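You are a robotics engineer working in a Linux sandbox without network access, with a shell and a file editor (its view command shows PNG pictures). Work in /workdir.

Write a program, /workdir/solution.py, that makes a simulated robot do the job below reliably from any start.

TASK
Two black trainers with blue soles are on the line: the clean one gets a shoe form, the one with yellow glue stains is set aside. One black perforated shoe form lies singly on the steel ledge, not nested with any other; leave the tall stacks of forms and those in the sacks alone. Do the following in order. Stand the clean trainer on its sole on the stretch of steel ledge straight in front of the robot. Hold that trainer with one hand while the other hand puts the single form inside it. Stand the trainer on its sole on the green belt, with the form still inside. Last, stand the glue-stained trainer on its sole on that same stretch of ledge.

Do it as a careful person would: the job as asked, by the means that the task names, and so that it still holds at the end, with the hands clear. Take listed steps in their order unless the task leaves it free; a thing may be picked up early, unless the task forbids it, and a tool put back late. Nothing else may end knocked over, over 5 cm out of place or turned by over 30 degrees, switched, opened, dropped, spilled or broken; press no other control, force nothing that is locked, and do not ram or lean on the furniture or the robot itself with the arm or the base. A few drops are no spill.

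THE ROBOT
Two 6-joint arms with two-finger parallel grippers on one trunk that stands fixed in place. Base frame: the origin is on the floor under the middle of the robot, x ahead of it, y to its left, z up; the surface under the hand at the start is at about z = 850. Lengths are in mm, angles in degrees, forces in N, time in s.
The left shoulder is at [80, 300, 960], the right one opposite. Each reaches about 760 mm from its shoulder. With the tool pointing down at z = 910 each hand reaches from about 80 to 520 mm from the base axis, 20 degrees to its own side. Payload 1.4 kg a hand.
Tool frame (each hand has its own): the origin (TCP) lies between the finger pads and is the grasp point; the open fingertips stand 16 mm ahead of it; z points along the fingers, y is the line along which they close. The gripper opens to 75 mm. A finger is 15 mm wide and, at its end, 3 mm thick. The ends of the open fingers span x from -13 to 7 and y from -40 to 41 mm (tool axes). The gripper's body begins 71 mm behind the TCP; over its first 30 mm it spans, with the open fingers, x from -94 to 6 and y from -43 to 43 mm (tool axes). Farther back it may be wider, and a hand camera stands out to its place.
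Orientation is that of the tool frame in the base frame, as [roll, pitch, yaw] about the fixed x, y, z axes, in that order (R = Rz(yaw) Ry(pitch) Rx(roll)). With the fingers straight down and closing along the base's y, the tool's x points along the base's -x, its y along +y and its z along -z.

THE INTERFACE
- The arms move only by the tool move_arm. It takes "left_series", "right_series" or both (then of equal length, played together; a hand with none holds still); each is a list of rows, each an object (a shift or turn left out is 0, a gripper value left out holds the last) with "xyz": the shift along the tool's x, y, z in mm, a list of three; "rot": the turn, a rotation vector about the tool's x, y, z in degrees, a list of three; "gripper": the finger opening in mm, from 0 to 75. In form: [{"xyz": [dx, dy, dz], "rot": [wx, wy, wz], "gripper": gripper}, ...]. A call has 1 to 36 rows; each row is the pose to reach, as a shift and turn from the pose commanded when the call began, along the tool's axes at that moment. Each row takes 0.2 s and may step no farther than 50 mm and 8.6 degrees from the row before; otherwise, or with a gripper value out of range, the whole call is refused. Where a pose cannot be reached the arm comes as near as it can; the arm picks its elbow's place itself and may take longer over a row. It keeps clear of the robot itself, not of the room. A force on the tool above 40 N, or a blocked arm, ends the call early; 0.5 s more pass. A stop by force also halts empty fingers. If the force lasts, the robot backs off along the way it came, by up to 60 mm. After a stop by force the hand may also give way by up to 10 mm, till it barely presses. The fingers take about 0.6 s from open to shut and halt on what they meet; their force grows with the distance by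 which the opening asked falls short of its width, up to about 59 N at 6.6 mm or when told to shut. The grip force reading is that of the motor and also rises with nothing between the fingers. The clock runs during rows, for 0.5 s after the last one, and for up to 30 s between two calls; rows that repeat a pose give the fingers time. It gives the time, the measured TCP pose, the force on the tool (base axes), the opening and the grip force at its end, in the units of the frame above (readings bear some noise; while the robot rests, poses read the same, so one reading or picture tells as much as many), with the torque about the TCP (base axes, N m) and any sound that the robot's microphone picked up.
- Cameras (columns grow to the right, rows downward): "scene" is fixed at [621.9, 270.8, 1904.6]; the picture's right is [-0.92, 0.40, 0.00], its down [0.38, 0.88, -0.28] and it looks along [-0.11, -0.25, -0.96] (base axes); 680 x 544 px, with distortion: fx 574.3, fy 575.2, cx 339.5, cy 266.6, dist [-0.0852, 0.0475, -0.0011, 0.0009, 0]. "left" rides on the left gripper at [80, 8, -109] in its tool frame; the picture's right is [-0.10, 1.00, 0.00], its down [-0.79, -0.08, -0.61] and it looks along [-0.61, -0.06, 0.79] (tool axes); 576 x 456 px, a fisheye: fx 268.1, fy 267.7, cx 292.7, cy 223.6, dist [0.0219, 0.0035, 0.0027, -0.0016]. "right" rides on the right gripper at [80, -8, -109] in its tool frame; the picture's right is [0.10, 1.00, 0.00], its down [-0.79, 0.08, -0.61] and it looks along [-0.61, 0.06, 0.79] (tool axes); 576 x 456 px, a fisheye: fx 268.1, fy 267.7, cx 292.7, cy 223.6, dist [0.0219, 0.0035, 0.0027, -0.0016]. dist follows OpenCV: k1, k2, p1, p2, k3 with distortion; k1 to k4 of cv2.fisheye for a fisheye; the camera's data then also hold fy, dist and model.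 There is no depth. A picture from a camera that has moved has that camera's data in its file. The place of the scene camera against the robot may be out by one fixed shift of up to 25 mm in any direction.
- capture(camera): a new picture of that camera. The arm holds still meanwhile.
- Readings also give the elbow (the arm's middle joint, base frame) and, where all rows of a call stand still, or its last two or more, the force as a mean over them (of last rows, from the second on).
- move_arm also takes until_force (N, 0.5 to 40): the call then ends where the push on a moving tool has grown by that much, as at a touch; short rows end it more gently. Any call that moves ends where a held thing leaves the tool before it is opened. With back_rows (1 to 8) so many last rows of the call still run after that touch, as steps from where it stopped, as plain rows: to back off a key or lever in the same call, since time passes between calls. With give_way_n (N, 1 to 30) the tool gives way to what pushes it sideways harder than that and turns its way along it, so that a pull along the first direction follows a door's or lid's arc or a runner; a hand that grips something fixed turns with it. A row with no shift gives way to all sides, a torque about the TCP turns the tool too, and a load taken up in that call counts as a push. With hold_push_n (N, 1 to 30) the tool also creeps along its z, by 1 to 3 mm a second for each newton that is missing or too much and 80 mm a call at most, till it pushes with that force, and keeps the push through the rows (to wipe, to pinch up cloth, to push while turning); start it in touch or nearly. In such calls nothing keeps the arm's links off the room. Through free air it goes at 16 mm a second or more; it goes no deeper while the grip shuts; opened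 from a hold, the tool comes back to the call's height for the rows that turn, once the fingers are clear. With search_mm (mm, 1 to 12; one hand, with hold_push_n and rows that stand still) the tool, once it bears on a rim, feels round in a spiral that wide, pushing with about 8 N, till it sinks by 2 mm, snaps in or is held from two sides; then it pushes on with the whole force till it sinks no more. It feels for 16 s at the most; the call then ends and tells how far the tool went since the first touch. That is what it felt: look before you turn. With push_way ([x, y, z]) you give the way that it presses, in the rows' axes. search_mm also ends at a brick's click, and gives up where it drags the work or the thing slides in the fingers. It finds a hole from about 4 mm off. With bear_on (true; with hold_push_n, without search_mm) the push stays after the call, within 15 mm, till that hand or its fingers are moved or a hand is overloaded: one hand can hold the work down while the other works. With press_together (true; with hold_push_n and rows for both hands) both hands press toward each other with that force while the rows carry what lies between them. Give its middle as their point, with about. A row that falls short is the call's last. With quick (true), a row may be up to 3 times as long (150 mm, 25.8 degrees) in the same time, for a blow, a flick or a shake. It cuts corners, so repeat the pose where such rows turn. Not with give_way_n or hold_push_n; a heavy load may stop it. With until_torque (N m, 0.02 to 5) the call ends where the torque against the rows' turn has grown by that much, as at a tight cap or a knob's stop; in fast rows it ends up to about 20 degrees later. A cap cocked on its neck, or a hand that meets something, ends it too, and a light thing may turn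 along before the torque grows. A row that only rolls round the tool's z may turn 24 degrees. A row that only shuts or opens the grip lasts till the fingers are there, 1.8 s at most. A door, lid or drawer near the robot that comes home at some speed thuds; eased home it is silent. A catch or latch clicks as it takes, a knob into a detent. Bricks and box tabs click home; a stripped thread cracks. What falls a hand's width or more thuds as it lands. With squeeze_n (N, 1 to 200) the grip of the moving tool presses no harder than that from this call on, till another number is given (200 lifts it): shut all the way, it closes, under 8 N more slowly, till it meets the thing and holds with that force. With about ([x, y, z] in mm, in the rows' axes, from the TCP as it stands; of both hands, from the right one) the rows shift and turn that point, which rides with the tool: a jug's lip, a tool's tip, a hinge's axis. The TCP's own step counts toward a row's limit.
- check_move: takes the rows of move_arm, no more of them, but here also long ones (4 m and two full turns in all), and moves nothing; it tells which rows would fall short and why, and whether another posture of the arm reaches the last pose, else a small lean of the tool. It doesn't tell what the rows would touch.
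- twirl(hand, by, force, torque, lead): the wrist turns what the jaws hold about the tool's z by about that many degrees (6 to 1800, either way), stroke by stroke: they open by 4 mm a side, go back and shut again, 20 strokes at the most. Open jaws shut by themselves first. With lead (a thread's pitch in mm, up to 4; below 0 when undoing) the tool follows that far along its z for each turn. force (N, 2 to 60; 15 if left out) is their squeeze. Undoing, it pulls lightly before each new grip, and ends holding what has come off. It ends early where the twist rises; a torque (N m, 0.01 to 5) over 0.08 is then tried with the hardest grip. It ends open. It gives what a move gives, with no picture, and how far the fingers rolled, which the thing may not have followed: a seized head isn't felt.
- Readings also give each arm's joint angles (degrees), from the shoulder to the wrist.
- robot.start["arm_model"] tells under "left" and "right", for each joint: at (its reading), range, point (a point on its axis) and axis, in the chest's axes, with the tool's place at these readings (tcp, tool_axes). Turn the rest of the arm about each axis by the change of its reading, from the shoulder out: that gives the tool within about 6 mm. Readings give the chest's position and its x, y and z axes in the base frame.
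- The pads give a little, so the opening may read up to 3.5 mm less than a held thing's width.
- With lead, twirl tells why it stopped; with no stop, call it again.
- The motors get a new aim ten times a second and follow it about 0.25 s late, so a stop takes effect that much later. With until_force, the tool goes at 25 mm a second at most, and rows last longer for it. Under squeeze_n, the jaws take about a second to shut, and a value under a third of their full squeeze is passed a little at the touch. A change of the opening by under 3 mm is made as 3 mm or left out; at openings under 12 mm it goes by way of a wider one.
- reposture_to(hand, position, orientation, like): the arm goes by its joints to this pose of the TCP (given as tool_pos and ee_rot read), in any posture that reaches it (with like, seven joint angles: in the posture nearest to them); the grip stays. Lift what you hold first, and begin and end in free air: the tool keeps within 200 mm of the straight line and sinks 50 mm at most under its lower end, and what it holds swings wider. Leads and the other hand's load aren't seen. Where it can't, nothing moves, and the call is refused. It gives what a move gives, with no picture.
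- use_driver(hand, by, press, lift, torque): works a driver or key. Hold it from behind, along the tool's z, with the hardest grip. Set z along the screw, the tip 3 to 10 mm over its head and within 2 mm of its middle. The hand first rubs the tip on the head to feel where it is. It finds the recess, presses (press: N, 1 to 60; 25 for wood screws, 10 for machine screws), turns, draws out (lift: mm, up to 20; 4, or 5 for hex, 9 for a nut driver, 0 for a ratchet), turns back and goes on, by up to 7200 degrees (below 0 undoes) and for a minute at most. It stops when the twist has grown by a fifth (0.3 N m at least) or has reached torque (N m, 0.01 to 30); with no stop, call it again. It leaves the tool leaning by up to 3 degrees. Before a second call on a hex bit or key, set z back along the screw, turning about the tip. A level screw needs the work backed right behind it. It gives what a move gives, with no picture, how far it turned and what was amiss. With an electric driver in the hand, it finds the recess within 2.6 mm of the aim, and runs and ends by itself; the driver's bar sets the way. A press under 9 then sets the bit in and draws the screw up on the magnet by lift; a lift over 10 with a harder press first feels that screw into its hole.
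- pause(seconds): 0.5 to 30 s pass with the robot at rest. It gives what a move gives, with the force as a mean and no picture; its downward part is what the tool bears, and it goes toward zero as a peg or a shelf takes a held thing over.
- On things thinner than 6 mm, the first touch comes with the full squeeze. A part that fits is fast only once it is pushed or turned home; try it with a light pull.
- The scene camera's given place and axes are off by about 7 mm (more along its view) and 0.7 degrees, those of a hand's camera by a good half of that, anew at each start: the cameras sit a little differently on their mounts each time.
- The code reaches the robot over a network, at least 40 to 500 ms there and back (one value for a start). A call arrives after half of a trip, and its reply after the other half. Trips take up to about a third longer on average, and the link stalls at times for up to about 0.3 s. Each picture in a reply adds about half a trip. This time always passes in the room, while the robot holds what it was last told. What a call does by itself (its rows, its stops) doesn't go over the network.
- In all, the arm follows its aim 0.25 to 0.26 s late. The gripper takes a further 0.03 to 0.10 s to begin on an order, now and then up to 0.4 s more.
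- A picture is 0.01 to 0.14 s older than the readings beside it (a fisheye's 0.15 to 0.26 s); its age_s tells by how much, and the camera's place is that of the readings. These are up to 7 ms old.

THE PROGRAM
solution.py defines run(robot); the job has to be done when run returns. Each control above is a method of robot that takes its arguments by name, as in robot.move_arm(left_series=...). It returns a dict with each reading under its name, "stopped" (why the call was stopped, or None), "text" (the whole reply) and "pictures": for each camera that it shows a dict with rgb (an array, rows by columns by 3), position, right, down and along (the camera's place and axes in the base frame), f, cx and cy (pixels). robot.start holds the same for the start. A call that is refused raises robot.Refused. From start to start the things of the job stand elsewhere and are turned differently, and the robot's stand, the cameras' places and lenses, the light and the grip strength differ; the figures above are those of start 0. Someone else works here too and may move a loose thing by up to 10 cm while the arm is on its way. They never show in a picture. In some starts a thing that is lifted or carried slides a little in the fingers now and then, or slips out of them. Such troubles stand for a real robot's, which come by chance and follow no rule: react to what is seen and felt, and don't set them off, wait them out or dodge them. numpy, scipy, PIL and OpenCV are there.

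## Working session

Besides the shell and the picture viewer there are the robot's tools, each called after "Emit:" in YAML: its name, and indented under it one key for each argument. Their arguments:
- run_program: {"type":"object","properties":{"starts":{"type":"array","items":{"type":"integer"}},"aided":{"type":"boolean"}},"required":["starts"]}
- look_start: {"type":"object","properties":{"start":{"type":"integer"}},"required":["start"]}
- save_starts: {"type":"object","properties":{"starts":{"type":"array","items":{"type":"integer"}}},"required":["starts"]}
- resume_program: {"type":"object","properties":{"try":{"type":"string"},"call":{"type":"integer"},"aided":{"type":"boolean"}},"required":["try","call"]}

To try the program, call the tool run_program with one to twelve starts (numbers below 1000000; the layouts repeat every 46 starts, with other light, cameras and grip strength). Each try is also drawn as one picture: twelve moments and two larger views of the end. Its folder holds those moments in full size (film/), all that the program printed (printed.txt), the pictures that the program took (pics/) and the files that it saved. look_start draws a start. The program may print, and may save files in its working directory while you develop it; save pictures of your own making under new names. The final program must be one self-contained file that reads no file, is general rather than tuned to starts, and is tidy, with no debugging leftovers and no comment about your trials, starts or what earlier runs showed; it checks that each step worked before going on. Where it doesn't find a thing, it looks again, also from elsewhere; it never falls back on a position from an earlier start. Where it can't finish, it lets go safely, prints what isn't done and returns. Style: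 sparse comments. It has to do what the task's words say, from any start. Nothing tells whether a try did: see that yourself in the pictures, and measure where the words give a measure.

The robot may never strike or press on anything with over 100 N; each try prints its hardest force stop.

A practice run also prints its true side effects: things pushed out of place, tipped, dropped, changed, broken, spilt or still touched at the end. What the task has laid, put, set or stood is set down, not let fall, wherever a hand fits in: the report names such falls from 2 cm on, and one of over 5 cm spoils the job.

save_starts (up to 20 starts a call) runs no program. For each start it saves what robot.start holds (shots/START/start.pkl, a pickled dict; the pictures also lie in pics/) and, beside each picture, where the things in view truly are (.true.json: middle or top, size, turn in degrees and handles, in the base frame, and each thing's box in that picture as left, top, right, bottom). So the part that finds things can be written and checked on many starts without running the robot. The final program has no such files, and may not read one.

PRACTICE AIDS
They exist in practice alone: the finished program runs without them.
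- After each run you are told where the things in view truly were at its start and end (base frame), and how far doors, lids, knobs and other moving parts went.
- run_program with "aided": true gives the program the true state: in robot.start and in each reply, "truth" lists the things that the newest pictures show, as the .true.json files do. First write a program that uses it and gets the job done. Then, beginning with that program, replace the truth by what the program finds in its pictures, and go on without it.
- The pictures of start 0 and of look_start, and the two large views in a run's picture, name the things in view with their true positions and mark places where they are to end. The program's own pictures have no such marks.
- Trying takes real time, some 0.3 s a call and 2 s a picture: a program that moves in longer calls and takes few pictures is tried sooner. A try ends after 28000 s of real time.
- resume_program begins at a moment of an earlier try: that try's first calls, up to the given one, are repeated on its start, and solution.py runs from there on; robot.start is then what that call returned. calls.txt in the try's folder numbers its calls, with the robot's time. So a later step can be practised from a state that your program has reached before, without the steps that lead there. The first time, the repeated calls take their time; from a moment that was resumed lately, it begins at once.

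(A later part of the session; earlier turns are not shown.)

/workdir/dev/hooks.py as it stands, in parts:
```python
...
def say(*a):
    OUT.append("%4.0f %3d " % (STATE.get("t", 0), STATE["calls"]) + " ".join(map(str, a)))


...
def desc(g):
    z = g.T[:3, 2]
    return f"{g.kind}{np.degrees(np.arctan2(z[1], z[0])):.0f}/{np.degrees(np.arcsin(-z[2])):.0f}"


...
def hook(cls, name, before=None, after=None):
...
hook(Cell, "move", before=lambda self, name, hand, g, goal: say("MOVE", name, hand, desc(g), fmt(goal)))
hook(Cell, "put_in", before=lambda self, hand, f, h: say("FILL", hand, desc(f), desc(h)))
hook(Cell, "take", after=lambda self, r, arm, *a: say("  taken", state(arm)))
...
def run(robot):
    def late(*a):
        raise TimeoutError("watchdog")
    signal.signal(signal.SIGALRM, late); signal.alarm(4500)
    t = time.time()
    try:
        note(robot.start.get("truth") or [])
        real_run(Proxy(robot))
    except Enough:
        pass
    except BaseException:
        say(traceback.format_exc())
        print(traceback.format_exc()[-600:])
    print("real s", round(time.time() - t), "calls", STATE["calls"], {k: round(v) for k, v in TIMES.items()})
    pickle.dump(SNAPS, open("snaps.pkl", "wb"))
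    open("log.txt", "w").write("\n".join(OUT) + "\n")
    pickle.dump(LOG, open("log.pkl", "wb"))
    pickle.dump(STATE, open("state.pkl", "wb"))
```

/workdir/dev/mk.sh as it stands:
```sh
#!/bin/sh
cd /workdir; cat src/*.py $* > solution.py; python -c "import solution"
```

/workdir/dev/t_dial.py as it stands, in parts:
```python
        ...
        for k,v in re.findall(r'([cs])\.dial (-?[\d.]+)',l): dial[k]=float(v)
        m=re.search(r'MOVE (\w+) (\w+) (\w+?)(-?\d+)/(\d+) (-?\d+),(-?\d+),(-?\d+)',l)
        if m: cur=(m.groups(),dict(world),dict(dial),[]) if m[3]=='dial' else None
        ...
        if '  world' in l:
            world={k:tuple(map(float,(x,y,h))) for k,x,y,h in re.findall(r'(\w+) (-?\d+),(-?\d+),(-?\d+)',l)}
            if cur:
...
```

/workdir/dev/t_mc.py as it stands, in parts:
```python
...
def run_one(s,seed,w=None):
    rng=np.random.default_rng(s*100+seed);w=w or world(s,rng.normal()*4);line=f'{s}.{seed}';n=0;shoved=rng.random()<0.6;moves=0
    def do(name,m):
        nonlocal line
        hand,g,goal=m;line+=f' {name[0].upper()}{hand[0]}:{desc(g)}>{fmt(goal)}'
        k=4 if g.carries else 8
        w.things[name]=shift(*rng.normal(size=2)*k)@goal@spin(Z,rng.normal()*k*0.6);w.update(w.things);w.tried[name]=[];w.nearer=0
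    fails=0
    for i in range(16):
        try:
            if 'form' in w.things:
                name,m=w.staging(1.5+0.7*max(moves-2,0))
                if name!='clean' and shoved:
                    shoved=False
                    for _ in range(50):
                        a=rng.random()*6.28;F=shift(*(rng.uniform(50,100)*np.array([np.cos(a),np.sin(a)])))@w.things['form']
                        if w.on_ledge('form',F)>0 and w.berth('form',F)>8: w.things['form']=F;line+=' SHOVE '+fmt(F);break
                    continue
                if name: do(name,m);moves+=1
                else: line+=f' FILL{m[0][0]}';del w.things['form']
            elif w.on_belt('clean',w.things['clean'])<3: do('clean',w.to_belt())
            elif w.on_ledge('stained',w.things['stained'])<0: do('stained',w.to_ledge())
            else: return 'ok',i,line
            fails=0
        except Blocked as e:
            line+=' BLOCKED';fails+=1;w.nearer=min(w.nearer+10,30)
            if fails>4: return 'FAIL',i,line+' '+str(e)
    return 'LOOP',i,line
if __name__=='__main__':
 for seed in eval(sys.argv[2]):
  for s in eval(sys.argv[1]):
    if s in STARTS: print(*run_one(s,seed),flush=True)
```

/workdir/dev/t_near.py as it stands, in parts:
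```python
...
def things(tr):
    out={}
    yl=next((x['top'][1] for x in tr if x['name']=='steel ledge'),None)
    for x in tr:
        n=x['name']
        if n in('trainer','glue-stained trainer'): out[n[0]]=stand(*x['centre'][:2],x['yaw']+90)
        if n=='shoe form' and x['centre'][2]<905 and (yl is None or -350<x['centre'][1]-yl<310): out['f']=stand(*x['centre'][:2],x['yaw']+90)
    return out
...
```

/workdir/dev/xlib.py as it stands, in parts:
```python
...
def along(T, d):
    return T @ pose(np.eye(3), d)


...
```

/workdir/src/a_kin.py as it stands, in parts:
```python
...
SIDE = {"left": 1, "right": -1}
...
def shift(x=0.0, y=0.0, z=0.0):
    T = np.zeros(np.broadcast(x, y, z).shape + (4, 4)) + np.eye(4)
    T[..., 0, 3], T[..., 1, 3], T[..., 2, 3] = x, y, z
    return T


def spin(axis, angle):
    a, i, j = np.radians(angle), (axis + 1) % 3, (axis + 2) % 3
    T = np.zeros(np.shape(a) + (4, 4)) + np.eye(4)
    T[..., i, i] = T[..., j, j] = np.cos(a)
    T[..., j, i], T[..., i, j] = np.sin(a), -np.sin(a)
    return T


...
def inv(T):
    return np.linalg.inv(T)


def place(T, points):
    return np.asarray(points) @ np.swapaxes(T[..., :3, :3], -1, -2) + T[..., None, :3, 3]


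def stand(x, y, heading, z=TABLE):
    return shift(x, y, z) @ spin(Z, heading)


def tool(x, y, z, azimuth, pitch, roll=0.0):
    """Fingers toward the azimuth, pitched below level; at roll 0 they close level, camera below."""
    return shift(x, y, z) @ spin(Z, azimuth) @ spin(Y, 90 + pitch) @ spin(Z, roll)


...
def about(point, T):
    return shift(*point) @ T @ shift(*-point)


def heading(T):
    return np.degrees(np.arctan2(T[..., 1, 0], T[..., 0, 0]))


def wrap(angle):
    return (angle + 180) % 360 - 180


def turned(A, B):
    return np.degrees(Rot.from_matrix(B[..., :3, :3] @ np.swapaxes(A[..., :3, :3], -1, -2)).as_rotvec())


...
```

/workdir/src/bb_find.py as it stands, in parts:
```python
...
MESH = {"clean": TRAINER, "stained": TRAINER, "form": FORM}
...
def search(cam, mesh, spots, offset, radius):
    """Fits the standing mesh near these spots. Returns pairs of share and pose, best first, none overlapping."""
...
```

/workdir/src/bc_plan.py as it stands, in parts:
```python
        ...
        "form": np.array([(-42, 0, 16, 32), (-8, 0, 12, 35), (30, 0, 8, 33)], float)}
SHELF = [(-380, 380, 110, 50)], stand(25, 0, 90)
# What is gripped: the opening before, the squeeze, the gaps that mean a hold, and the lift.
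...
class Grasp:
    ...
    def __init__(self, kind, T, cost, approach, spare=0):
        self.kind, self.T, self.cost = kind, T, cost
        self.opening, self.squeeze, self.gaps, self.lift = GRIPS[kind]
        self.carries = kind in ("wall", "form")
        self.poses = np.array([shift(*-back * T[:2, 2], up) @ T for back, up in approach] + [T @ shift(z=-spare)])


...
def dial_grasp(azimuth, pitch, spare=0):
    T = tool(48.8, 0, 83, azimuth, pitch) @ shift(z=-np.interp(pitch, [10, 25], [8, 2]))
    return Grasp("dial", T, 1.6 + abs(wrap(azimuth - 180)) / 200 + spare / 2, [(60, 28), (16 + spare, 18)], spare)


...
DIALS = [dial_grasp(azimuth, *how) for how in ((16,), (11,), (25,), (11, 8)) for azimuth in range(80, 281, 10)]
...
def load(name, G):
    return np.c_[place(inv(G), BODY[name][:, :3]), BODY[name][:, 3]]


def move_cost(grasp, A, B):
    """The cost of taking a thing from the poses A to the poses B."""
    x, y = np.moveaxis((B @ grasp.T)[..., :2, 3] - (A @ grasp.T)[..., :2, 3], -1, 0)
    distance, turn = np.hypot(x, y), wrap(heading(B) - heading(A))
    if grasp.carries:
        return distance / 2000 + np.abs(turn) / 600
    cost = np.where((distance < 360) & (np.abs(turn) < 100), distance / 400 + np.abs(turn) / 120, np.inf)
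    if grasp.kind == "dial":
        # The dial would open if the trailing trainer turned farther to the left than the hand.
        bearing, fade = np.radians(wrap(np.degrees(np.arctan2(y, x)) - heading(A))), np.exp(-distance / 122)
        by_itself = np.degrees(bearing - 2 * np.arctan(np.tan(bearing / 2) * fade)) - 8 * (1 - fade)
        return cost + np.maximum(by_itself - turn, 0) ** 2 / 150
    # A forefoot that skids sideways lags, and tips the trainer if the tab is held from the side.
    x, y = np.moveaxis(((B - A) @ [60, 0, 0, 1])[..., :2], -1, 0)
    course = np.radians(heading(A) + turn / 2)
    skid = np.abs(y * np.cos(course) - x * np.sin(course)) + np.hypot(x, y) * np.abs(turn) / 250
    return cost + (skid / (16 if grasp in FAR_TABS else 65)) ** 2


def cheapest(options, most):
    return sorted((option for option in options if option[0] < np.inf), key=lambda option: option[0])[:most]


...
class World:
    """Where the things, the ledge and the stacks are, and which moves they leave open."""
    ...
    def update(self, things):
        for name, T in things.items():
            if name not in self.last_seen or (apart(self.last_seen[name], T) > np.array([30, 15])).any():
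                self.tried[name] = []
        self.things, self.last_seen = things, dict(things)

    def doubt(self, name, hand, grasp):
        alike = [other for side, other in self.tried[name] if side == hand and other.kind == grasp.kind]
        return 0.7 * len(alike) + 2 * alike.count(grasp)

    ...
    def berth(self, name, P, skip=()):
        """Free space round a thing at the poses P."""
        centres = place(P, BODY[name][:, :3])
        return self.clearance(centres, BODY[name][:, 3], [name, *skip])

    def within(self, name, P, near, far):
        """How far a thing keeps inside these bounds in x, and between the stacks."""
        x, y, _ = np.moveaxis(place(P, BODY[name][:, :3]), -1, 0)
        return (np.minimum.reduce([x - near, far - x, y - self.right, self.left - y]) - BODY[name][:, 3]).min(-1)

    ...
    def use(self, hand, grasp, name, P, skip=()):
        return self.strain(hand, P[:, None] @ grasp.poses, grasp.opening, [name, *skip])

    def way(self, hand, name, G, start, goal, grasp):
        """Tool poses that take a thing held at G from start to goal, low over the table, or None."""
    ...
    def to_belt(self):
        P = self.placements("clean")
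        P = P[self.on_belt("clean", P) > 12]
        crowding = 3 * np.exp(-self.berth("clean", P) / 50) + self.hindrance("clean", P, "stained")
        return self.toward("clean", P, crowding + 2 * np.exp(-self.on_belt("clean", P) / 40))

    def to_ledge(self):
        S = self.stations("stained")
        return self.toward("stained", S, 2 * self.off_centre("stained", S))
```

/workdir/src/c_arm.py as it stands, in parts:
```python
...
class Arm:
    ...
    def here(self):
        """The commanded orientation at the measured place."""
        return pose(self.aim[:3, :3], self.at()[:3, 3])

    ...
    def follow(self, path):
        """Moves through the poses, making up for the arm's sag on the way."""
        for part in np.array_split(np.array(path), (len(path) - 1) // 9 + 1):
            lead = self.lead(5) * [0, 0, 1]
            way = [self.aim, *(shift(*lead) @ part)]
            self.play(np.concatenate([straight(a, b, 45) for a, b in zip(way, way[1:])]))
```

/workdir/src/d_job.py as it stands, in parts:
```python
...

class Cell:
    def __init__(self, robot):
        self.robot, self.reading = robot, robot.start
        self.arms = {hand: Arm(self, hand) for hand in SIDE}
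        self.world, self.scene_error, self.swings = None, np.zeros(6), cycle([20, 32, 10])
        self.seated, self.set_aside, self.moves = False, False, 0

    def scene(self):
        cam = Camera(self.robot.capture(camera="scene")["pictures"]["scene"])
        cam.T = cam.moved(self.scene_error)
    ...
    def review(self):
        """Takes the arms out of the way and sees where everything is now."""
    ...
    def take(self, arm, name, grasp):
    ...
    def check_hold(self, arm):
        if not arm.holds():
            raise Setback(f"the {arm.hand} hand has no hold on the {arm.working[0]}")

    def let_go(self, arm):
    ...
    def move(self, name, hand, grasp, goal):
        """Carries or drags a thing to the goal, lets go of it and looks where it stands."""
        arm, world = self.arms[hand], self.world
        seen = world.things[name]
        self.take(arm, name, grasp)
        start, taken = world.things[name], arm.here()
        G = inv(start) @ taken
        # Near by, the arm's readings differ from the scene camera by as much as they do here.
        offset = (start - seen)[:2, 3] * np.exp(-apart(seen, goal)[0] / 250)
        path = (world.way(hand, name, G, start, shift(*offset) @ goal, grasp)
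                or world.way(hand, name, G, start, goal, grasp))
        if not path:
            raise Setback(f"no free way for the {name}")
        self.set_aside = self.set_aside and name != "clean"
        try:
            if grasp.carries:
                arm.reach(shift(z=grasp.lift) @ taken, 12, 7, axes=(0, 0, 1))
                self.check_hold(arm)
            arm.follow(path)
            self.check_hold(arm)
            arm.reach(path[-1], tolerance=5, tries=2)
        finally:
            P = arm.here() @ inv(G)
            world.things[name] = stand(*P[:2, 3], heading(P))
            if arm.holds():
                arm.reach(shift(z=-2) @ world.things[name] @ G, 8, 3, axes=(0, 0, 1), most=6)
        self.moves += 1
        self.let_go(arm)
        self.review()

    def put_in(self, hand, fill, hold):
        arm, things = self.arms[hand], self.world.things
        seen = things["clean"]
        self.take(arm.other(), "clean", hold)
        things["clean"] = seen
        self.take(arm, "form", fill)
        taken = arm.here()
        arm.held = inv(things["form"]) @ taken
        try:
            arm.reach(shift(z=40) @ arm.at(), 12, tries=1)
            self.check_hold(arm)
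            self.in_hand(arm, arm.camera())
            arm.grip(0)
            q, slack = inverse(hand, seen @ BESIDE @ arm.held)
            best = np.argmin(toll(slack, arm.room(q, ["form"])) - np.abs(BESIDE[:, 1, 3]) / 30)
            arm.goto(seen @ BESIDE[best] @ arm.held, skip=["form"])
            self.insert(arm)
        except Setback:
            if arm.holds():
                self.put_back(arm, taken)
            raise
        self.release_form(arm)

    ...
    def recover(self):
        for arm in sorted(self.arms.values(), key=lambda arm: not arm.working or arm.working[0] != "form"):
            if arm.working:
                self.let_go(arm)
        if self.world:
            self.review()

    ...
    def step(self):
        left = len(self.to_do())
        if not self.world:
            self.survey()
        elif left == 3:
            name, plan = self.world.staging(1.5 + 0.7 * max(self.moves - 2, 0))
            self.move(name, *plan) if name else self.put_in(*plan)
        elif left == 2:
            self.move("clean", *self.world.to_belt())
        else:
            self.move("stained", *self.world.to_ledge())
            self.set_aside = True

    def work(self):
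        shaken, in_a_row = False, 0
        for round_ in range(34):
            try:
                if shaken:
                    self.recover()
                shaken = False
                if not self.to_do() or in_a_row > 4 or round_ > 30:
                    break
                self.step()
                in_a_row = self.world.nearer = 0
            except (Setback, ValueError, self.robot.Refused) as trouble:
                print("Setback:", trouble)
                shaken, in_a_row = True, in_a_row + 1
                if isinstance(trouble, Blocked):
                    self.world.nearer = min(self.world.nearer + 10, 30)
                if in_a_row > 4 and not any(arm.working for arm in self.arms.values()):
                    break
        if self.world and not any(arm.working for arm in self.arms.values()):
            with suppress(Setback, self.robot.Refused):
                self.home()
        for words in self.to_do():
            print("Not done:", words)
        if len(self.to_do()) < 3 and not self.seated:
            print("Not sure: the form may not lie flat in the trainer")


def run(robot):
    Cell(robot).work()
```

```bash
cd /workdir; python - <<'E'
p='src/bc_plan.py';s=open(p).read()
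s=s.replace('''SHELF = [(-380''','''DIAL = np.array([48.8, 0, 83])
SHELF = [(-380''')
s=s.replace('T = tool(48.8, 0, 83, azimuth, pitch) @','T = tool(*DIAL, azimuth, pitch) @')
s+='''
    def to_turn(self, name, angle):
        """A move that turns a trainer's dial to the left by up to this angle, or None."""
        for turn in min(angle, 50), min(angle, 35), 22:
            P = self.things[name] @ about(DIAL, spin(Z, np.linspace(0, turn, 4)))
            if self.berth(name, P).min() > 10 and self.within(name, P, self.ledge - 125, np.inf).min() > 0:
                options = [(grasp.cost + self.use(hand, grasp, name, P).max() + self.doubt(name, hand, grasp),
                            hand, grasp) for hand, grasp in product(SIDE, DIALS)]
                for cost, hand, grasp in cheapest(options, 1):
                    if cost < 6:
                        return hand, grasp, P[-1]
'''
open(p,'w').write(s)

p='src/d_job.py';s=open(p).read()
s=s.replace('''        self.seated, self.set_aside, self.moves = False, False, 0
''','''        self.seated, self.set_aside, self.moves = False, False, 0
        self.dials = dict.fromkeys(MESH, 0)  # how far drags may have opened the lacing dials
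''')
s=s.replace('''        self.set_aside = self.set_aside and name != "clean"
        try:
''','''        self.set_aside = self.set_aside and name != "clean"
        opened = self.dials[name]
        if grasp.kind == "dial":
            self.dials[name] = max(opened, DIAL_PLAY + 1)
        try:
''')
s=s.replace('''        self.moves += 1
        self.let_go(arm)
        self.review()
''','''        self.let_go(arm)
        self.review()
        if grasp.kind == "dial":
            self.dials[name] = max(opened + swing(seen, world.things[name]) - swing(start, P), 0)

    def close_dial(self, name):
        """Turns a dial that has opened back to its stop, where the trainer begins to turn along."""
        for _ in range(4):
            before = self.world.things[name]
            plan = self.dials[name] > DIAL_PLAY and self.world.to_turn(name, self.dials[name] + 10)
            if not plan:
                return
            try:
                self.move(name, *plan)
            except Setback as trouble:
                print("Setback:", trouble)
                self.recover()
            else:
                at_stop = swing(before, self.world.things[name]) > 5
                self.dials[name] = 0 if at_stop else max(self.dials[name], DIAL_PLAY + 1)
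''')
s=s.replace('''            self.move(name, *plan) if name else self.put_in(*plan)
        elif left == 2:
            self.move("clean", *self.world.to_belt())
        else:
            self.move("stained", *self.world.to_ledge())
            self.set_aside = True
''','''            if name:
                self.move(name, *plan)
                self.moves += 1
                self.close_dial(name)
            else:
                self.put_in(*plan)
        elif left == 2:
            self.move("clean", *self.world.to_belt())
            self.close_dial("clean")
        else:
            self.move("stained", *self.world.to_ledge())
            self.set_aside = True
            self.close_dial("stained")
''')
s=s.replace('''            print("Not sure: the form may not lie flat in the trainer")
''','''            print("Not sure: the form may not lie flat in the trainer")
        for name, opened in self.dials.items():
            if opened > DIAL_PLAY:
                print(f"Not sure: the lacing dial of the {name} trainer may be left turned")
''')
s=s.replace('''class Cell:
''','''DIAL_PLAY = 12  # a lacing dial that has turned farther than this is turned back


class Cell:
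''')
s=s.replace('''        self.world, self.scene_error, self.swings = None, np.zeros(6), cycle([20, 32, 10])''','''        self.world, self.scene_error, self.swings = None, np.zeros(6), cycle([20, 32, 10])''')
s=s.replace('swing(seen, world','yawed(seen, world').replace('swing(start, P)','yawed(start, P)').replace('swing(before, self','yawed(before, self')
open(p,'w').write(s)
p='src/a_kin.py';s=open(p).read()
s=s.replace('''def turned(A, B):''','''def yawed(A, B):
    return wrap(heading(B) - heading(A))


def turned(A, B):''')
open(p,'w').write(s)
p='src/bc_plan.py';s=open(p).read()
s=s.replace('wrap(heading(B) - heading(A))','yawed(A, B)')
open(p,'w').write(s)
E
grep -n "^MESH" src/*.py; cat src/*.py dev/hooks.py > dev/_all.py
cat > dev/t_turn.py <<'E'
exec(open('/workdir/dev/_all.py').read())
import glob,re
for f in sorted(glob.glob('/workdir/runs/02[3-7]*/snaps.pkl')):
    S=pickle.load(open(f,'rb'));keys=sorted(S)
    L=open(f.replace('snaps.pkl','log.txt')).read().split('\n');cur=None
    for l in L:
        m=re.search(r'MOVE (\w+) (\w+) (\w+?)(-?\d+)/(\d+) (-?\d+),(-?\d+),(-?\d+)',l)
        if m: cur=(m.groups(),dict(world)) if m[3]=='dial' else None
        if cur and 'SETBACK' in l: cur=None
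        if '  world' in l:
            world={k:tuple(map(float,(x,y,h))) for k,x,y,h in re.findall(r'(\w+) (-?\d+),(-?\d+),(-?\d+)',l)}
            if cur:
                g,w0=cur;k=g[0];cur=None
                est=wrap(world[k][2]-float(g[7]))
                if est>8:
                    w=World.__new__(World);vars(w).update(pickle.loads(S[keys[0]])['world'],tried={k:[] for k in MESH},nearer=0)
                    w.things={n:stand(*v) for n,v in world.items()}
                    t=time.time();p=w.to_turn(k,est+10)
                    print(f.split('/')[-2],k,world[k],'est',est,p and (p[0],desc(p[1]),round(yawed(w.things[k],p[2])),round(w.use(p[0],p[1],k,np.array([w.things[k],p[2]])).max(),1),len(w.way(p[0],k,p[1].poses[-1],w.things[k],p[2],p[1]) or [])),'berth',w.berth(k,w.things[k]).round(),round(time.time()-t,1))
E
timeout 500 python dev/t_turn.py | sed 's/\.0//g'
```

```text
src/bb_find.py:5:MESH = {"clean": TRAINER, "stained": TRAINER, "form": FORM}
023_start0 clean (514, 17, -147) est 18 None berth 50 0
023_start13 clean (525, 32, -148) est 17 None berth 47 0
023_start22 clean (754, 181, -129) est 36 ('left', 'dial100/25', 46, np.float64(0.3), 20) berth 83 0.1
023_start33 clean (761, 86, 70) est 10 ('left', 'dial-90/11', 20, np.float64(0.3), 11) berth 89 0.1
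023_start9 clean (525, -88, -130) est 35 None berth 43 0
024_start33 clean (742, 64, 77) est 17 ('left', 'dial-100/16', 27, np.float64(0.2), 13) berth 66 0.1
024_start49 clean (456, 59, -174) est 21 ('right', 'dial180/25', 31, np.float64(0), 14) berth 84 0.1
024_start54 stained (568, -166, 163) est 13 ('right', 'dial180/25', 23, np.float64(0), 12) berth 125 0.1
024_start75 clean (496, -1, -154) est 11 ('right', 'dial180/25', 21, np.float64(0), 11) berth 64 0.1
024_start78 stained (513, 42, 175) est 10 ('right', 'dial180/25', 20, np.float64(0), 11) berth 92 0.1
024_start9 clean (462, 51, -167) est 13 ('right', 'dial180/25', 23, np.float64(0), 12) berth 78 0.1
026_start95 clean (457, 74, -164) est 31 ('right', 'dial180/25', 41, np.float64(0), 18) berth 73 0.1
027_start154 clean (513, 23, -154) est 11 ('right', 'dial180/25', 21, np.float64(0), 11) berth 66 0.1
027_start156 clean (457, 106, -140) est 40 ('right', 'dial170/25', 50, np.float64(0), 21) berth 95 0.1
027_start162 clean (482, 20, -176) est 19 ('right', 'dial180/25', 29, np.float64(0), 14) berth 107 0.1
027_start169 clean (452, 63, -142) est 23 ('right', 'dial180/25', 33, np.float64(0), 15) berth 63 0.1
027_start173 stained (575, -137, 169) est 19 ('right', 'dial180/25', 29, np.float64(0), 14) berth 95 0.1
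```

```bash
cd /workdir; python - <<'E'
p='src/bc_plan.py';s=open(p).read()
s=s[:s.index('\n    def to_turn')]
s+='''
    def to_turn(self, name, angle):
        """The hand, the grasp and the turn that take a trainer's dial to the left by up to this angle, or None."""
        swung = lambda turn: self.things[name] @ about(DIAL, spin(Z, np.linspace(0, turn, 4)))
        if self.berth(name, swung(20)).min() < 5 or self.within(name, swung(20), self.ledge - 125, np.inf).min() < 0:
            return None
        for turn in np.minimum(angle, [50, 35, 22]):
            options = [(grasp.cost + self.use(hand, grasp, name, swung(turn)).max() + self.doubt(name, hand, grasp),
                        hand, grasp) for hand, grasp in product(SIDE, DIALS) if grasp.azimuth + turn < 285]
            for cost, hand, grasp in cheapest(options, 1):
                if cost < 6:
                    return hand, grasp, turn
'''
s=s.replace('''        self.carries = kind in ("wall", "form")
''','''        self.carries, self.azimuth = kind in ("wall", "form"), (heading(T @ spin(Y, -90))) % 360
''').replace("(heading(T @ spin(Y, -90))) % 360","heading(T @ spin(Y, -90)) % 360")
open(p,'w').write(s)

p='src/d_job.py';s=open(p).read()
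a=s.index('    def close_dial');b=s.index('    def put_in')
s=s[:a]+'''    def turn_dial(self, name, hand, grasp, turn):
        """Turns a dial to the left. At its stop the trainer turns along, which shows that it is closed."""
        arm, seen = self.arms[hand], self.world.things[name]
        self.take(arm, name, grasp)
        taken = arm.here()
        pivot = place(taken @ inv(grasp.T), [DIAL])[0]
        arm.follow(shift(z=3) @ about(pivot, spin(Z, np.linspace(0, turn, int(turn / 2.5)))) @ taken)
        self.check_hold(arm)
        self.let_go(arm)
        self.review()
        at_stop = yawed(seen, self.world.things[name]) > 5
        self.dials[name] = 0 if at_stop else max(self.dials[name] - turn, DIAL_PLAY + 1)

    def close_dial(self, name):
        for _ in range(4):
            plan = self.dials[name] > DIAL_PLAY and self.world.to_turn(name, self.dials[name] + 10)
            if not plan:
                return
            try:
                self.turn_dial(name, *plan)
            except Setback as trouble:
                print("Setback:", trouble)
                self.recover()

'''+s[b:]
open(p,'w').write(s)
p='dev/hooks.py';s=open(p).read()
s=s.replace('''hook(Cell, "put_in", before''','''hook(Cell, "turn_dial", before=lambda self, name, hand, g, turn: say("TURN", name, hand, desc(g), round(turn), self.dials),
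     after=lambda self, *a: say("  dials", self.dials))
hook(Cell, "put_in", before''')
open(p,'w').write(s)
p='dev/t_turn.py';s=open(p).read()
s=s[:s.index("                    print(f.split")]+"""                    print(f.split('/')[-2],k,world[k],'est',est,p and (p[0],desc(p[1]),p[1].azimuth.round().item(),p[2].item()),'berth',w.berth(k,w.things[k]@about(DIAL,spin(Z,[0,10,20]))).round(),round(time.time()-t,1))
"""
open(p,'w').write(s)
E
cat src/*.py dev/hooks.py > dev/_all.py; timeout 500 python dev/t_turn.py | sed 's/\.0//g'
```

```text
023_start0 clean (514, 17, -147) est 18 None berth [50. 27.  4.] 0
023_start13 clean (525, 32, -148) est 17 ('right', 'dial180/25', 180, 27) berth [47. 28.  5.] 0.1
023_start22 clean (754, 181, -129) est 36 ('left', 'dial100/25', 100, 46) berth [83. 77. 71.] 0.1
023_start33 clean (761, 86, 70) est 10 ('left', 'dial-100/11', 260, 20) berth [89. 78. 73.] 0.1
023_start9 clean (525, -88, -130) est 35 None berth [43. 20. -3.] 0
024_start33 clean (742, 64, 77) est 17 ('left', 'dial-110/16', 250, 27) berth [66. 57. 55.] 0.1
024_start49 clean (456, 59, -174) est 21 ('right', 'dial180/25', 180, 31) berth [84. 78. 64.] 0.1
024_start54 stained (568, -166, 163) est 13 ('right', 'dial180/25', 180, 23) berth [125. 126. 121.] 0.1
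024_start75 clean (496, -1, -154) est 11 ('right', 'dial180/25', 180, 21) berth [64. 44. 21.] 0.1
024_start78 stained (513, 42, 175) est 10 ('right', 'dial180/25', 180, 20) berth [92. 71. 56.] 0.1
024_start9 clean (462, 51, -167) est 13 ('right', 'dial180/25', 180, 23) berth [78. 79. 75.] 0.1
026_start95 clean (457, 74, -164) est 31 ('right', 'dial180/25', 180, 41) berth [73. 61. 49.] 0.1
027_start154 clean (513, 23, -154) est 11 ('right', 'dial180/25', 180, 21) berth [66. 51. 34.] 0.1
027_start156 clean (457, 106, -140) est 40 ('right', 'dial170/25', 170, 50) berth [95. 82. 74.] 0.1
027_start162 clean (482, 20, -176) est 19 ('right', 'dial180/25', 180, 29) berth [107. 100.  88.] 0.1
027_start169 clean (452, 63, -142) est 23 ('right', 'dial180/25', 180, 33) berth [63. 51. 43.] 0.1
027_start173 stained (575, -137, 169) est 19 ('right', 'dial180/25', 180, 29) berth [95. 71. 49.] 0.1
```

```bash
cd /workdir; sed -i 's/swung(20)/swung(14)/g' src/bc_plan.py; dev/mk.sh dev/hooks.py && echo built
```

```text
built
```

Emit:
run_program:
  starts: [95,156,232,198,22]
  aided: true

```text
start 95: the program ran to its end; ended at 588 s after 421 calls; force stops 0; side effects: none; picture: runs/037_start95/film.png
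truly, at the start (base frame, mm): trainer middle [758.0, 25.0, 903.0], turned 36.0 degrees; steel ledge top [430.0, -50.0, 850.0], turned -90.0 degrees; shoe form middle [445.0, -25.0, 869.0], turned -19.0 degrees; green belt top [840.0, 100.0, 848.0], turned -90.0 degrees; glue-stained trainer middle [786.0, -258.0, 903.0], turned 57.0 degrees; shoe form middle [436.0, 296.0, 884.0], turned -78.0 degrees; shoe form middle [436.0, 296.0, 892.0], turned -78.0 degrees; shoe form middle [436.0, 296.0, 877.0], turned -78.0 degrees; shoe form middle [436.0, 296.0, 899.0], turned -78.0 degrees; shoe form middle [436.0, 296.0, 869.0], turned -78.0 degrees; shoe form middle [436.0, 296.0, 906.0], turned -78.0 degrees; shoe form middle [436.0, 296.0, 914.0], turned -78.0 degrees; shoe form middle [436.0, 296.0, 921.0], turned -78.0 degrees; shoe form middle [436.0, 296.0, 929.0], turned -78.0 degrees; shoe form middle [436.0, 296.0, 936.0], turned -78.0 degrees; shoe form middle [436.0, 296.0, 944.0], turned -78.0 degrees
truly, at the end (base frame, mm): trainer middle [777.0, 83.0, 903.0], turned -75.0 degrees; steel ledge top [430.0, -50.0, 850.0], turned -90.0 degrees; shoe form middle [746.0, 74.0, 889.0], turned -75.0 degrees; glue-stained trainer middle [419.0, -13.0, 905.0], turned 166.0 degrees; shoe form middle [435.0, 296.0, 1033.0], turned -77.0 degrees; shoe form middle [435.0, 296.0, 1040.0], turned -77.0 degrees; shoe form middle [435.0, 296.0, 1025.0], turned -77.0 degrees; shoe form middle [435.0, 296.0, 1047.0], turned -77.0 degrees; shoe form middle [435.0, 296.0, 1018.0], turned -77.0 degrees; shoe form middle [435.0, 296.0, 1055.0], turned -77.0 degrees; shoe form middle [435.0, 296.0, 1010.0], turned -77.0 degrees; shoe form middle [435.0, 296.0, 1062.0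], turned -77.0 degrees; shoe form middle [435.0, 296.0, 1003.0], turned -77.0 degrees; shoe form middle [435.0, 296.0, 1070.0], turned -77.0 degrees; shoe form middle [435.0, 296.0, 995.0], turned -77.0 degrees; shoe form middle [435.0, 296.0, 1077.0], turned -77.0 degrees
truly, parts that move: lacing dial turns from 0 (shut) to 180 (open) degrees: 0 at the start, 0 to 54.3 on the way, 0 at the end; shoe tongue turns from -62 (shut) to 60 (open) degrees: -19.7 at the start, -21.8 to 44 on the way, -19.8 at the end
Setback: the right arm stopped: stopped in row 4 (right hand): the held thing left the tool; the commanded pose is now the measured one
real s 1128 calls 421 {'move_arm': 868, 'reposture_to': 4, 'pause': 108, 'capture': 72}

start 156: the program ran to its end; ended at 567 s after 394 calls; force stops 0; side effects: none; picture: runs/037_start156/film.png
truly, at the start (base frame, mm): trainer middle [806.0, 96.0, 903.0], turned 50.0 degrees; steel ledge top [430.0, 50.0, 850.0], turned -90.0 degrees; shoe form middle [390.0, 3.0, 869.0], turned -31.0 degrees; green belt top [840.0, 200.0, 848.0], turned -90.0 degrees; glue-stained trainer middle [741.0, -168.0, 903.0], turned 131.0 degrees; shoe form middle [436.0, 396.0, 884.0], turned -78.0 degrees; shoe form middle [436.0, 396.0, 892.0], turned -78.0 degrees; shoe form middle [436.0, 396.0, 877.0], turned -78.0 degrees; shoe form middle [436.0, 396.0, 899.0], turned -78.0 degrees; shoe form middle [436.0, 396.0, 869.0], turned -78.0 degrees; shoe form middle [436.0, 396.0, 906.0], turned -78.0 degrees; shoe form middle [436.0, 396.0, 914.0], turned -78.0 degrees; shoe form middle [436.0, 396.0, 921.0], turned -77.0 degrees; shoe form middle [436.0, 396.0, 929.0], turned -77.0 degrees; shoe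 form middle [436.0, 396.0, 936.0], turned -77.0 degrees; shoe form middle [427.0, -345.0, 884.0], turned -100.0 degrees
truly, at the end (base frame, mm): trainer middle [788.0, 125.0, 903.0], turned -76.0 degrees; steel ledge top [430.0, 50.0, 850.0], turned -90.0 degrees; shoe form middle [751.0, 117.0, 889.0], turned -76.0 degrees; green belt top [840.0, 200.0, 848.0], turned -90.0 degrees; glue-stained trainer middle [448.0, 10.0, 905.0], turned 167.0 degrees; shoe form middle [427.0, -345.0, 1033.0], turned -100.0 degrees; shoe form middle [427.0, -345.0, 1040.0], turned -100.0 degrees; shoe form middle [426.0, -345.0, 1025.0], turned -100.0 degrees; shoe form middle [427.0, -345.0, 1048.0], turned -100.0 degrees; shoe form middle [426.0, -345.0, 1018.0], turned -100.0 degrees; shoe form middle [427.0, -345.0, 1055.0], turned -100.0 degrees; shoe form middle [426.0, -345.0, 1010.0], turned -100.0 degrees; shoe form middle [427.0, -345.0, 1063.0], turned -100.0 degrees; shoe form middle [427.0, -345.0, 1003.0], turned -100.0 degrees; shoe form middle [427.0, -345.0, 995.0], turned -100.0 degrees; shoe form middle [427.0, -345.0, 988.0], turned -100.0 degrees
truly, parts that move: lacing dial turns from 0 (shut) to 180 (open) degrees: 0 at the start, 0 to 44.2 on the way, 4.8 at the end; shoe tongue turns from -62 (shut) to 60 (open) degrees: -19.7 at the start, -41.1 to 47.4 on the way, -21.9 at the end; lacing dial's pull-up release slides from 0 (shut) to 3 (open) mm: 0.5 at the start, 0.5 to 0.5 on the way, 0.5 at the end
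real s 1153 calls 394 {'move_arm': 901, 'reposture_to': 22, 'pause': 102, 'capture': 62}

start 232: the program ran to its end; ended at 413 s after 298 calls; force stops 0; side effects: none; picture: runs/037_start232/film.png
truly, at the start (base frame, mm): trainer middle [813.0, 119.0, 903.0], turned 150.0 degrees; steel ledge top [430.0, -50.0, 850.0], turned -90.0 degrees; shoe form middle [370.0, -28.0, 869.0], turned -45.0 degrees; glue-stained trainer middle [713.0, -185.0, 903.0], turned 42.0 degrees; shoe form middle [436.0, 296.0, 884.0], turned -78.0 degrees; shoe form middle [436.0, 296.0, 892.0], turned -78.0 degrees; shoe form middle [436.0, 296.0, 877.0], turned -78.0 degrees; shoe form middle [436.0, 296.0, 899.0], turned -78.0 degrees; shoe form middle [436.0, 296.0, 869.0], turned -78.0 degrees; shoe form middle [436.0, 296.0, 906.0], turned -78.0 degrees; shoe form middle [436.0, 296.0, 914.0], turned -78.0 degrees; shoe form middle [436.0, 296.0, 921.0], turned -78.0 degrees; shoe form middle [436.0, 296.0, 929.0], turned -78.0 degrees; shoe form middle [436.0, 296.0, 936.0], turned -78.0 degrees; shoe form middle [436.0, 296.0, 944.0], turned -78.0 degrees; shoe form middle [436.0, 296.0, 951.0], turned -78.0 degrees
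truly, at the end (base frame, mm): trainer middle [761.0, 112.0, 903.0], turned -74.0 degrees; steel ledge top [430.0, -50.0, 850.0], turned -90.0 degrees; shoe form middle [732.0, 103.0, 889.0], turned -68.0 degrees; green belt top [840.0, 100.0, 848.0], turned -90.0 degrees; glue-stained trainer middle [426.0, 0.0, 905.0], turned 48.0 degrees; shoe form middle [435.0, 297.0, 1032.0], turned -79.0 degrees; shoe form middle [435.0, 297.0, 1040.0], turned -79.0 degrees; shoe form middle [435.0, 297.0, 1025.0], turned -79.0 degrees; shoe form middle [435.0, 297.0, 1047.0], turned -79.0 degrees; shoe form middle [435.0, 297.0, 1018.0], turned -79.0 degrees; shoe form middle [435.0, 297.0, 1055.0], turned -79.0 degrees; shoe form middle [435.0, 297.0, 1010.0], turned -79.0 degrees; shoe form middle [435.0, 297.0, 1062.0], turned -79.0 degrees; shoe form middle [435.0, 297.0, 1003.0], turned -79.0 degrees; shoe form middle [435.0, 297.0, 1069.0], turned -79.0 degrees; shoe form middle [435.0, 297.0, 995.0], turned -79.0 degrees
truly, parts that move: lacing dial turns from 0 (shut) to 180 (open) degrees: 0 at the start, 0 to 0 on the way, 0 at the end; shoe tongue turns from -62 (shut) to 60 (open) degrees: -19.7 at the start, -21.9 to 46.1 on the way, -19.8 at the end; lacing dial turns from 0 (shut) to 180 (open) degrees: 0 at the start, 0 to 0 on the way, 0 at the end; lacing dial turns from 0 (shut) to 180 (open) degrees: 0 at the start, 0 to 11.8 on the way, 9.9 at the end; lacing dial's pull-up release slides from 0 (shut) to 3 (open) mm: -0 at the start, -0 to -0 on the way, -0 at the end; lacing dial turns from 0 (shut) to 180 (open) degrees: 1 at the start, 1 to 1 on the way, 1 at the end; lacing dial turns from 0 (shut) to 180 (open) degrees: 9.5 at the start, 9.5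 to 9.5 on the way, 9.5 at the end; shoe tongue turns from -62 (shut) to 60 (open) degrees: -14 at the start, -14 to -14 on the way, -14 at the end
real s 1180 calls 298 {'move_arm': 914, 'reposture_to': 2, 'pause': 163, 'capture': 56}

start 198: the program ran to its end; ended at 618 s after 435 calls; force stops 0; side effects: none; picture: runs/037_start198/film.png
truly, at the start (base frame, mm): trainer middle [831.0, 294.0, 903.0], turned 136.0 degrees; steel ledge top [430.0, 250.0, 850.0], turned -90.0 degrees; shoe form middle [484.0, 163.0, 869.0], turned 140.0 degrees; green belt top [840.0, 400.0, 848.0], turned -90.0 degrees; glue-stained trainer middle [737.0, -47.0, 903.0], turned -31.0 degrees; shoe form middle [487.0, -257.0, 884.0], turned -104.0 degrees; shoe form middle [487.0, -257.0, 892.0], turned -104.0 degrees; shoe form middle [487.0, -257.0, 877.0], turned -104.0 degrees; shoe form middle [487.0, -257.0, 899.0], turned -104.0 degrees; shoe form middle [487.0, -257.0, 869.0], turned -104.0 degrees; shoe form middle [487.0, -257.0, 906.0], turned -104.0 degrees; shoe form middle [487.0, -257.0, 914.0], turned -104.0 degrees; shoe form middle [487.0, -257.0, 921.0], turned -104.0 degrees; shoe form middle [487.0, -257.0, 929.0], turned -104.0 degrees; shoe form middle [487.0, -257.0, 936.0], turned -104.0 degrees; shoe form middle [487.0, -257.0, 944.0], turned -104.0 degrees
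truly, at the end (base frame, mm): trainer middle [703.0, 317.0, 903.0], turned 3.0 degrees; steel ledge top [430.0, 250.0, 850.0], turned -90.0 degrees; shoe form middle [705.0, 282.0, 889.0], turned 3.0 degrees; green belt top [840.0, 400.0, 848.0], turned -90.0 degrees; glue-stained trainer middle [447.0, 164.0, 905.0], turned 16.0 degrees; lacing dial middle [433.0, 211.0, 931.0], turned to 39.5 degrees (shut 0.0, open 180.0); shoe form middle [427.0, -145.0, 1033.0], turned -100.0 degrees; shoe form middle [426.0, -145.0, 1025.0], turned -100.0 degrees; shoe form middle [427.0, -145.0, 1040.0], turned -100.0 degrees; shoe form middle [426.0, -145.0, 1018.0], turned -100.0 degrees; shoe form middle [427.0, -145.0, 1048.0], turned -100.0 degrees; shoe form middle [426.0, -145.0, 1010.0], turned -100.0 degrees; shoe form middle [427.0, -145.0, 1055.0], turned -100.0 degrees; shoe form middle [427.0, -145.0, 1063.0], turned -100.0 degrees; shoe form middle [427.0, -145.0, 1003.0], turned -100.0 degrees; shoe form middle [427.0, -145.0, 995.0], turned -100.0 degrees
truly, parts that move: lacing dial turns from 0 (shut) to 180 (open) degrees: 0 at the start, 0 to 42.5 on the way, 39.5 at the end; shoe tongue turns from -62 (shut) to 60 (open) degrees: -19.7 at the start, -32 to 50.9 on the way, -18.1 at the end; lacing dial turns from 0 (shut) to 180 (open) degrees: -0 at the start, -0 to -0 on the way, -0 at the end; lacing dial turns from 0 (shut) to 180 (open) degrees: 0 at the start, 0 to 0 on the way, 0 at the end; lacing dial turns from 0 (shut) to 180 (open) degrees: 0 at the start, 0 to 0 on the way, 0 at the end; lacing dial's pull-up release slides from 0 (shut) to 3 (open) mm: 0.2 at the start, 0.2 to 0.3 on the way, 0.3 at the end; shoe tongue turns from -62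 (shut) to 60 (open) degrees: -19.4 at the start, -19.4 to -19.4 on the way, -19.4 at the end; shoe tongue turns from -62 (shut) to 60 (open) degrees: -21.9 at the start, -21.9 to -21.9 on the way, -21.9 at the end
real s 1177 calls 435 {'move_arm': 907, 'reposture_to': 2, 'pause': 115, 'capture': 82}

start 22: the program ran to its end; ended at 561 s after 388 calls; force stops 0; side effects: none; picture: runs/037_start22/film.png
truly, at the start (base frame, mm): trainer middle [831.0, 251.0, 903.0], turned 70.0 degrees; steel ledge top [430.0, 50.0, 850.0], turned -90.0 degrees; shoe form middle [432.0, 12.0, 869.0], turned -40.0 degrees; green belt top [840.0, 200.0, 848.0], turned -90.0 degrees; glue-stained trainer middle [780.0, -100.0, 903.0], turned 163.0 degrees; shoe form middle [436.0, 396.0, 884.0], turned -78.0 degrees; shoe form middle [436.0, 396.0, 892.0], turned -78.0 degrees; shoe form middle [436.0, 396.0, 877.0], turned -78.0 degrees; shoe form middle [436.0, 396.0, 899.0], turned -78.0 degrees; shoe form middle [436.0, 396.0, 869.0], turned -78.0 degrees; shoe form middle [436.0, 396.0, 906.0], turned -78.0 degrees; shoe form middle [436.0, 396.0, 914.0], turned -78.0 degrees; shoe form middle [436.0, 396.0, 921.0], turned -78.0 degrees; shoe form middle [436.0, 396.0, 929.0], turned -78.0 degrees; shoe form middle [436.0, 396.0, 936.0], turned -78.0 degrees; shoe form middle [427.0, -345.0, 884.0], turned -100.0 degrees
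truly, at the end (base frame, mm): trainer middle [788.0, 195.0, 903.0], turned -76.0 degrees; steel ledge top [430.0, 50.0, 850.0], turned -90.0 degrees; shoe form middle [755.0, 186.0, 889.0], turned -75.0 degrees; glue-stained trainer middle [446.0, -10.0, 905.0], turned 167.0 degrees; shoe form middle [427.0, -345.0, 1048.0], turned -100.0 degrees; shoe form middle [427.0, -345.0, 1040.0], turned -100.0 degrees; shoe form middle [427.0, -345.0, 1055.0], turned -100.0 degrees; shoe form middle [427.0, -345.0, 1033.0], turned -100.0 degrees; shoe form middle [427.0, -345.0, 1063.0], turned -100.0 degrees; shoe form middle [426.0, -345.0, 1025.0], turned -100.0 degrees; shoe form middle [426.0, -345.0, 1018.0], turned -100.0 degrees; shoe form middle [426.0, -345.0, 1010.0], turned -100.0 degrees; shoe form middle [427.0, -345.0, 1003.0], turned -100.0 degrees; shoe form middle [427.0, -345.0, 995.0], turned -100.0 degrees; shoe form middle [427.0, -345.0, 988.0], turned -100.0 degrees; shoe form middle [427.0, -345.0, 980.0], turned -100.0 degrees
truly, parts that move: lacing dial turns from 0 (shut) to 180 (open) degrees: 0 at the start, 0 to 10.9 on the way, 6.4 at the end; shoe tongue turns from -62 (shut) to 60 (open) degrees: -19.7 at the start, -32.2 to 45.3 on the way, -21.9 at the end
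Setback: the form is not where it was
real s 1115 calls 388 {'move_arm': 875, 'reposture_to': 2, 'pause': 104, 'capture': 65}
```

```bash
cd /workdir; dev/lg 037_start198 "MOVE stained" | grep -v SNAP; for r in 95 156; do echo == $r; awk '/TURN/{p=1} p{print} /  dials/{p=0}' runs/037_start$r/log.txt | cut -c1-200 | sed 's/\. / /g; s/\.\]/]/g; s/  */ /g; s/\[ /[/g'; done
```

```text
 458 320 MOVE stained left dial-90/11 566,130,120
 468 324 TRUE s.dial 0 | s.ngue -21.4
 468 324 look#62 stained 0.83 [0.1 2.7 -0.6 -7.5 -3.9 -5 0.8] tcp [57 66.1 108.3] lead [0 -3 -3]
 468 324 eased 2.0
 472 328 look#63 stained 0.69 [0.4 3.6 0 -9 1.7 2.1 -0.5] tcp [42.8 30.1 102.8] lead [-1 1 -9]
 476 332 TRUE s.ngue -23
 476 332 look#64 stained 0.79 [1.7 4.7 -0.6 -10.1 0.7 4 0.5] tcp [42.4 5 83.7] lead [0 4 -10]
 481 337 look#65 stained 0.74 [2.1 5.6 -0.9 -10.4 -1.6 0.8 0.3] tcp [49 4.8 85.8] lead [1 10 -13]
 484 339 taken l lead [1 9 -13] F [2 -2 2] gap 24.1
 493 343 followed l lead [1 -0 21] F [4 -2 -4] gap 24.5
 493 344 TRUE stained 591 163 920 h159 t2 z860 | s.dial 41.4 | s.ngue -19.4 | c.ngue -21.9
 496 347 letgo l lead [2 -1 8] F [1 -0 1] gap 24.1
 504 352 TRUE stained 591 163 905 h159 t1 z847
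 504 352 world clean 702,316,93 | stained 590,161,160
 504 352 MOVE stained left wall180/53 446,160,105
 514 356 look#68 stained 0.60 [-0.5 1.2 0.7 -4.2 3.2 -3.9 -0.4] tcp [-20.5 34 119.4] lead [0 -2 -4]
 517 359 look#69 stained 0.43 [-1.5 1.4 0.5 -4.3 -0.7 -0.5 0.1] tcp [-47.4 37.3 99.7] lead [-1 -2 -2]
 523 364 look#70 stained 0.57 [-0.8 1.9 0.2 -5.5 -0.7 1.7 0.2] tcp [-46.4 39.9 60.3] lead [1 -0 12]
 525 366 taken l lead [-0 -0 7] F [-2 1 -0] gap 4.3
 530 369 followed l lead [0 -1 12] F [-1 1 -4] gap 4.3
 530 370 TRUE stained 442 166 943 h108 t2 z885
 534 373 letgo l lead [4 -2 2] F [1 0 2] gap 4.3
 542 379 TRUE stained 441 166 905 h108 t0 z850
 542 379 world clean 702,316,93 | stained 439,164,108
 542 379 TURN stained left dial180/25 50 {'clean': np.float64(7.1207317304552475), 'stained': np.float64(40.56099739613879), 'form': 0}
 550 383 look#73 stained 0.66 [-1.4 2 0 1.9 0.3 2.5 -0.1] tcp [100 4.1 112.6] lead [2 2 1]
 554 387 look#74 stained 0.59 [-0.7 2.8 0.6 1.5 -0 -0.9 -0.4] tcp [64.5 1.4 100.5] lead [-1 0 2]
 559 392 look#75 stained 0.65 [-1.6 3.7 1.2 -0.9 -0.3 1.5 -0.4] tcp [47.1 1.6 83.5] lead [-2 1 -8]
 563 394 taken l lead [-4 3 -10] F [1 1 4] gap 23.8
 569 397 followed l lead [-3 12 -8] F [2 1 0] gap 23.8
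 569 398 TRUE stained 468 172 905 h146 t0 z850 | s.dial 39.5
 569 398 letgo l lead [-3 12 -8] F [2 1 0] gap 23.8
 576 404 world clean 702,316,93 | stained 466,169,147
 576 404 dials {'clean': np.float64(7.1207317304552475), 'stained': 0, 'form': 0}
 576 404 MOVE stained left wall180/53 446,160,105
 586 408 look#78 stained 0.68 [-0 1.6 0.5 -4.8 3.3 -2.8 -0.2] tcp [-20.5 37.2 114.7] lead [0 -1 -0]
 589 411 look#79 stained 0.61 [1 0.2 0.7 -7 1.3 -0.1 -0 ] tcp [-45.5 38.2 99.3] lead [0 -1 -1]
 594 416 look#80 stained 0.54 [1.2 -0.8 1.2 -8.6 -1.1 2.8 -0.4] tcp [-48 40.3 57.6] lead [1 0 2]
 597 419 look#81 stained 0.56 [1.5 -0.4 1 -8 2.6 -2.1 0.2] tcp [-44.1 38.6 65.5] lead [-0 1 1]
 600 421 taken l lead [0 1 1] F [-2 -0 -1] gap 4.3
 605 425 followed l lead [3 0 14] F [-0 -1 -4] gap 4.3
 605 426 TRUE stained 444 164 935 h106 t3 z876
 609 429 letgo l lead [3 -0 1] F [-0 -0 0] gap 4.3
 617 435 TRUE stained 447 164 905 h106 t0 z850
 617 435 world clean 702,316,93 | stained 444,162,106
== 95
 117 78 TURN clean right dial180/25 37 {'clean': np.float64(26.50058817353917), 'stained': 0, 'form': 0}
 126 82 look#14 clean 0.75 [4.8 0.1 -1 5.8 10.2 -2.1 1 ] tcp [114.7 -5 115.9] lead [0 1 1]
 130 86 look#15 clean 0.61 [5 0.3 -0.8 5 0.3 -1.7 -0.1] tcp [65.5 -2.3 100.4] lead [3 2 -0]
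 133 89 look#16 clean 0.51 [4 -0.2 -0.6 5.8 0.6 -1.8 -0.1] tcp [50.1 -1.5 86.3] lead [3 2 -2]
 136 91 taken r lead [2 1 -4] F [-2 -1 2] gap 23.7
 140 93 followed r lead [-3 1 4] F [4 3 -1] gap 23.7
 140 94 TRUE clean 455 86 906 h-138 t1 z850 | c.dial 49.5
 140 94 letgo r lead [-3 1 4] F [4 3 -1] gap 23.7
 148 99 TRUE clean 456 85 905 h-138 t0 z850
 148 99 world clean 453,86,-138 | stained 785,-256,147 | form 484,-223,103
 148 99 dials {'clean': 0, 'stained': 0, 'form': 0}
 508 358 TURN stained right dial180/25 26 {'clean': 0, 'stained': np.float64(15.695813999693854), 'form': 0}
 516 362 look#71 stained 0.79 [4.9 -3.7 -1.1 5.5 8.7 -1.7 0.6] tcp [114.2 7.3 115.3] lead [3 6 2]
 521 367 look#72 stained 0.56 [4.8 -4.3 -0.4 4.9 -2 0.9 -0.4] tcp [63 0.6 96.6] lead [1 -0 -2]
 525 372 look#73 stained 0.57 [6.2 -4.1 0.8 4.3 -1.3 -0.5 -0.9] tcp [46.9 -2.7 86.2] lead [-1 -1 -10]
 528 376 look#74 stained 0.57 [5.7 -4.8 0.1 5.6 1.4 2.5 0.5] tcp [49.5 1.2 86.1] lead [-5 1 -13]
 532 378 taken r lead [-4 2 -14] F [-2 -2 3] gap 24.0
 535 380 followed r lead [-3 3 0] F [7 3 -1] gap 23.7
 535 381 TRUE stained 589 -169 907 h178 t3 z847
 535 381 letgo r lead [-3 3 0] F [7 3 -1] gap 23.7
 542 386 TRUE stained 589 -171 905 h178 t1 z847
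 542 386 world clean 777,84,15 | stained 587,-171,178
 542 386 dials {'clean': 0, 'stained': 0, 'form': 0}
== 156
 168 110 TURN clean right dial170/25 47 {'clean': np.float64(37.070865507229115), 'stained': 0, 'form': 0}
 178 114 look#19 clean 0.76 [-1.3 0.1 0.2 -1.3 7.1 5.5 -0.3] tcp [110.7 -7 114.1] lead [0 1 -3]
 182 119 look#20 clean 0.58 [-0.8 -0.2 -0.3 -2.3 -1.4 -2.5 0.4] tcp [56.8 -4.9 104.2] lead [1 -1 -3]
 187 124 TRUE c.ease 0.5
 187 124 look#21 clean 0.52 [-1.1 -0.5 0.3 -1 2.6 0.3 -0.4] tcp [49 -0.5 87.6] lead [-3 -2 -9]
 190 126 taken r lead [-3 -4 -9] F [0 2 2] gap 23.5
 195 128 followed r lead [-2 4 1] F [-3 0 -0] gap 23.5
 195 129 TRUE clean 428 1 906 h-107 t0 z850 | c.dial 39.5
 195 129 letgo r lead [-2 4 1] F [-3 0 -0] gap 23.5
 206 135 TRUE clean 428 1 905 h-107 t0 z850
 206 135 world clean 427,-2,-107 | stained 740,-173,-139 | form 495,191,-108
 206 135 dials {'clean': 0, 'stained': 0, 'form': 0}
```

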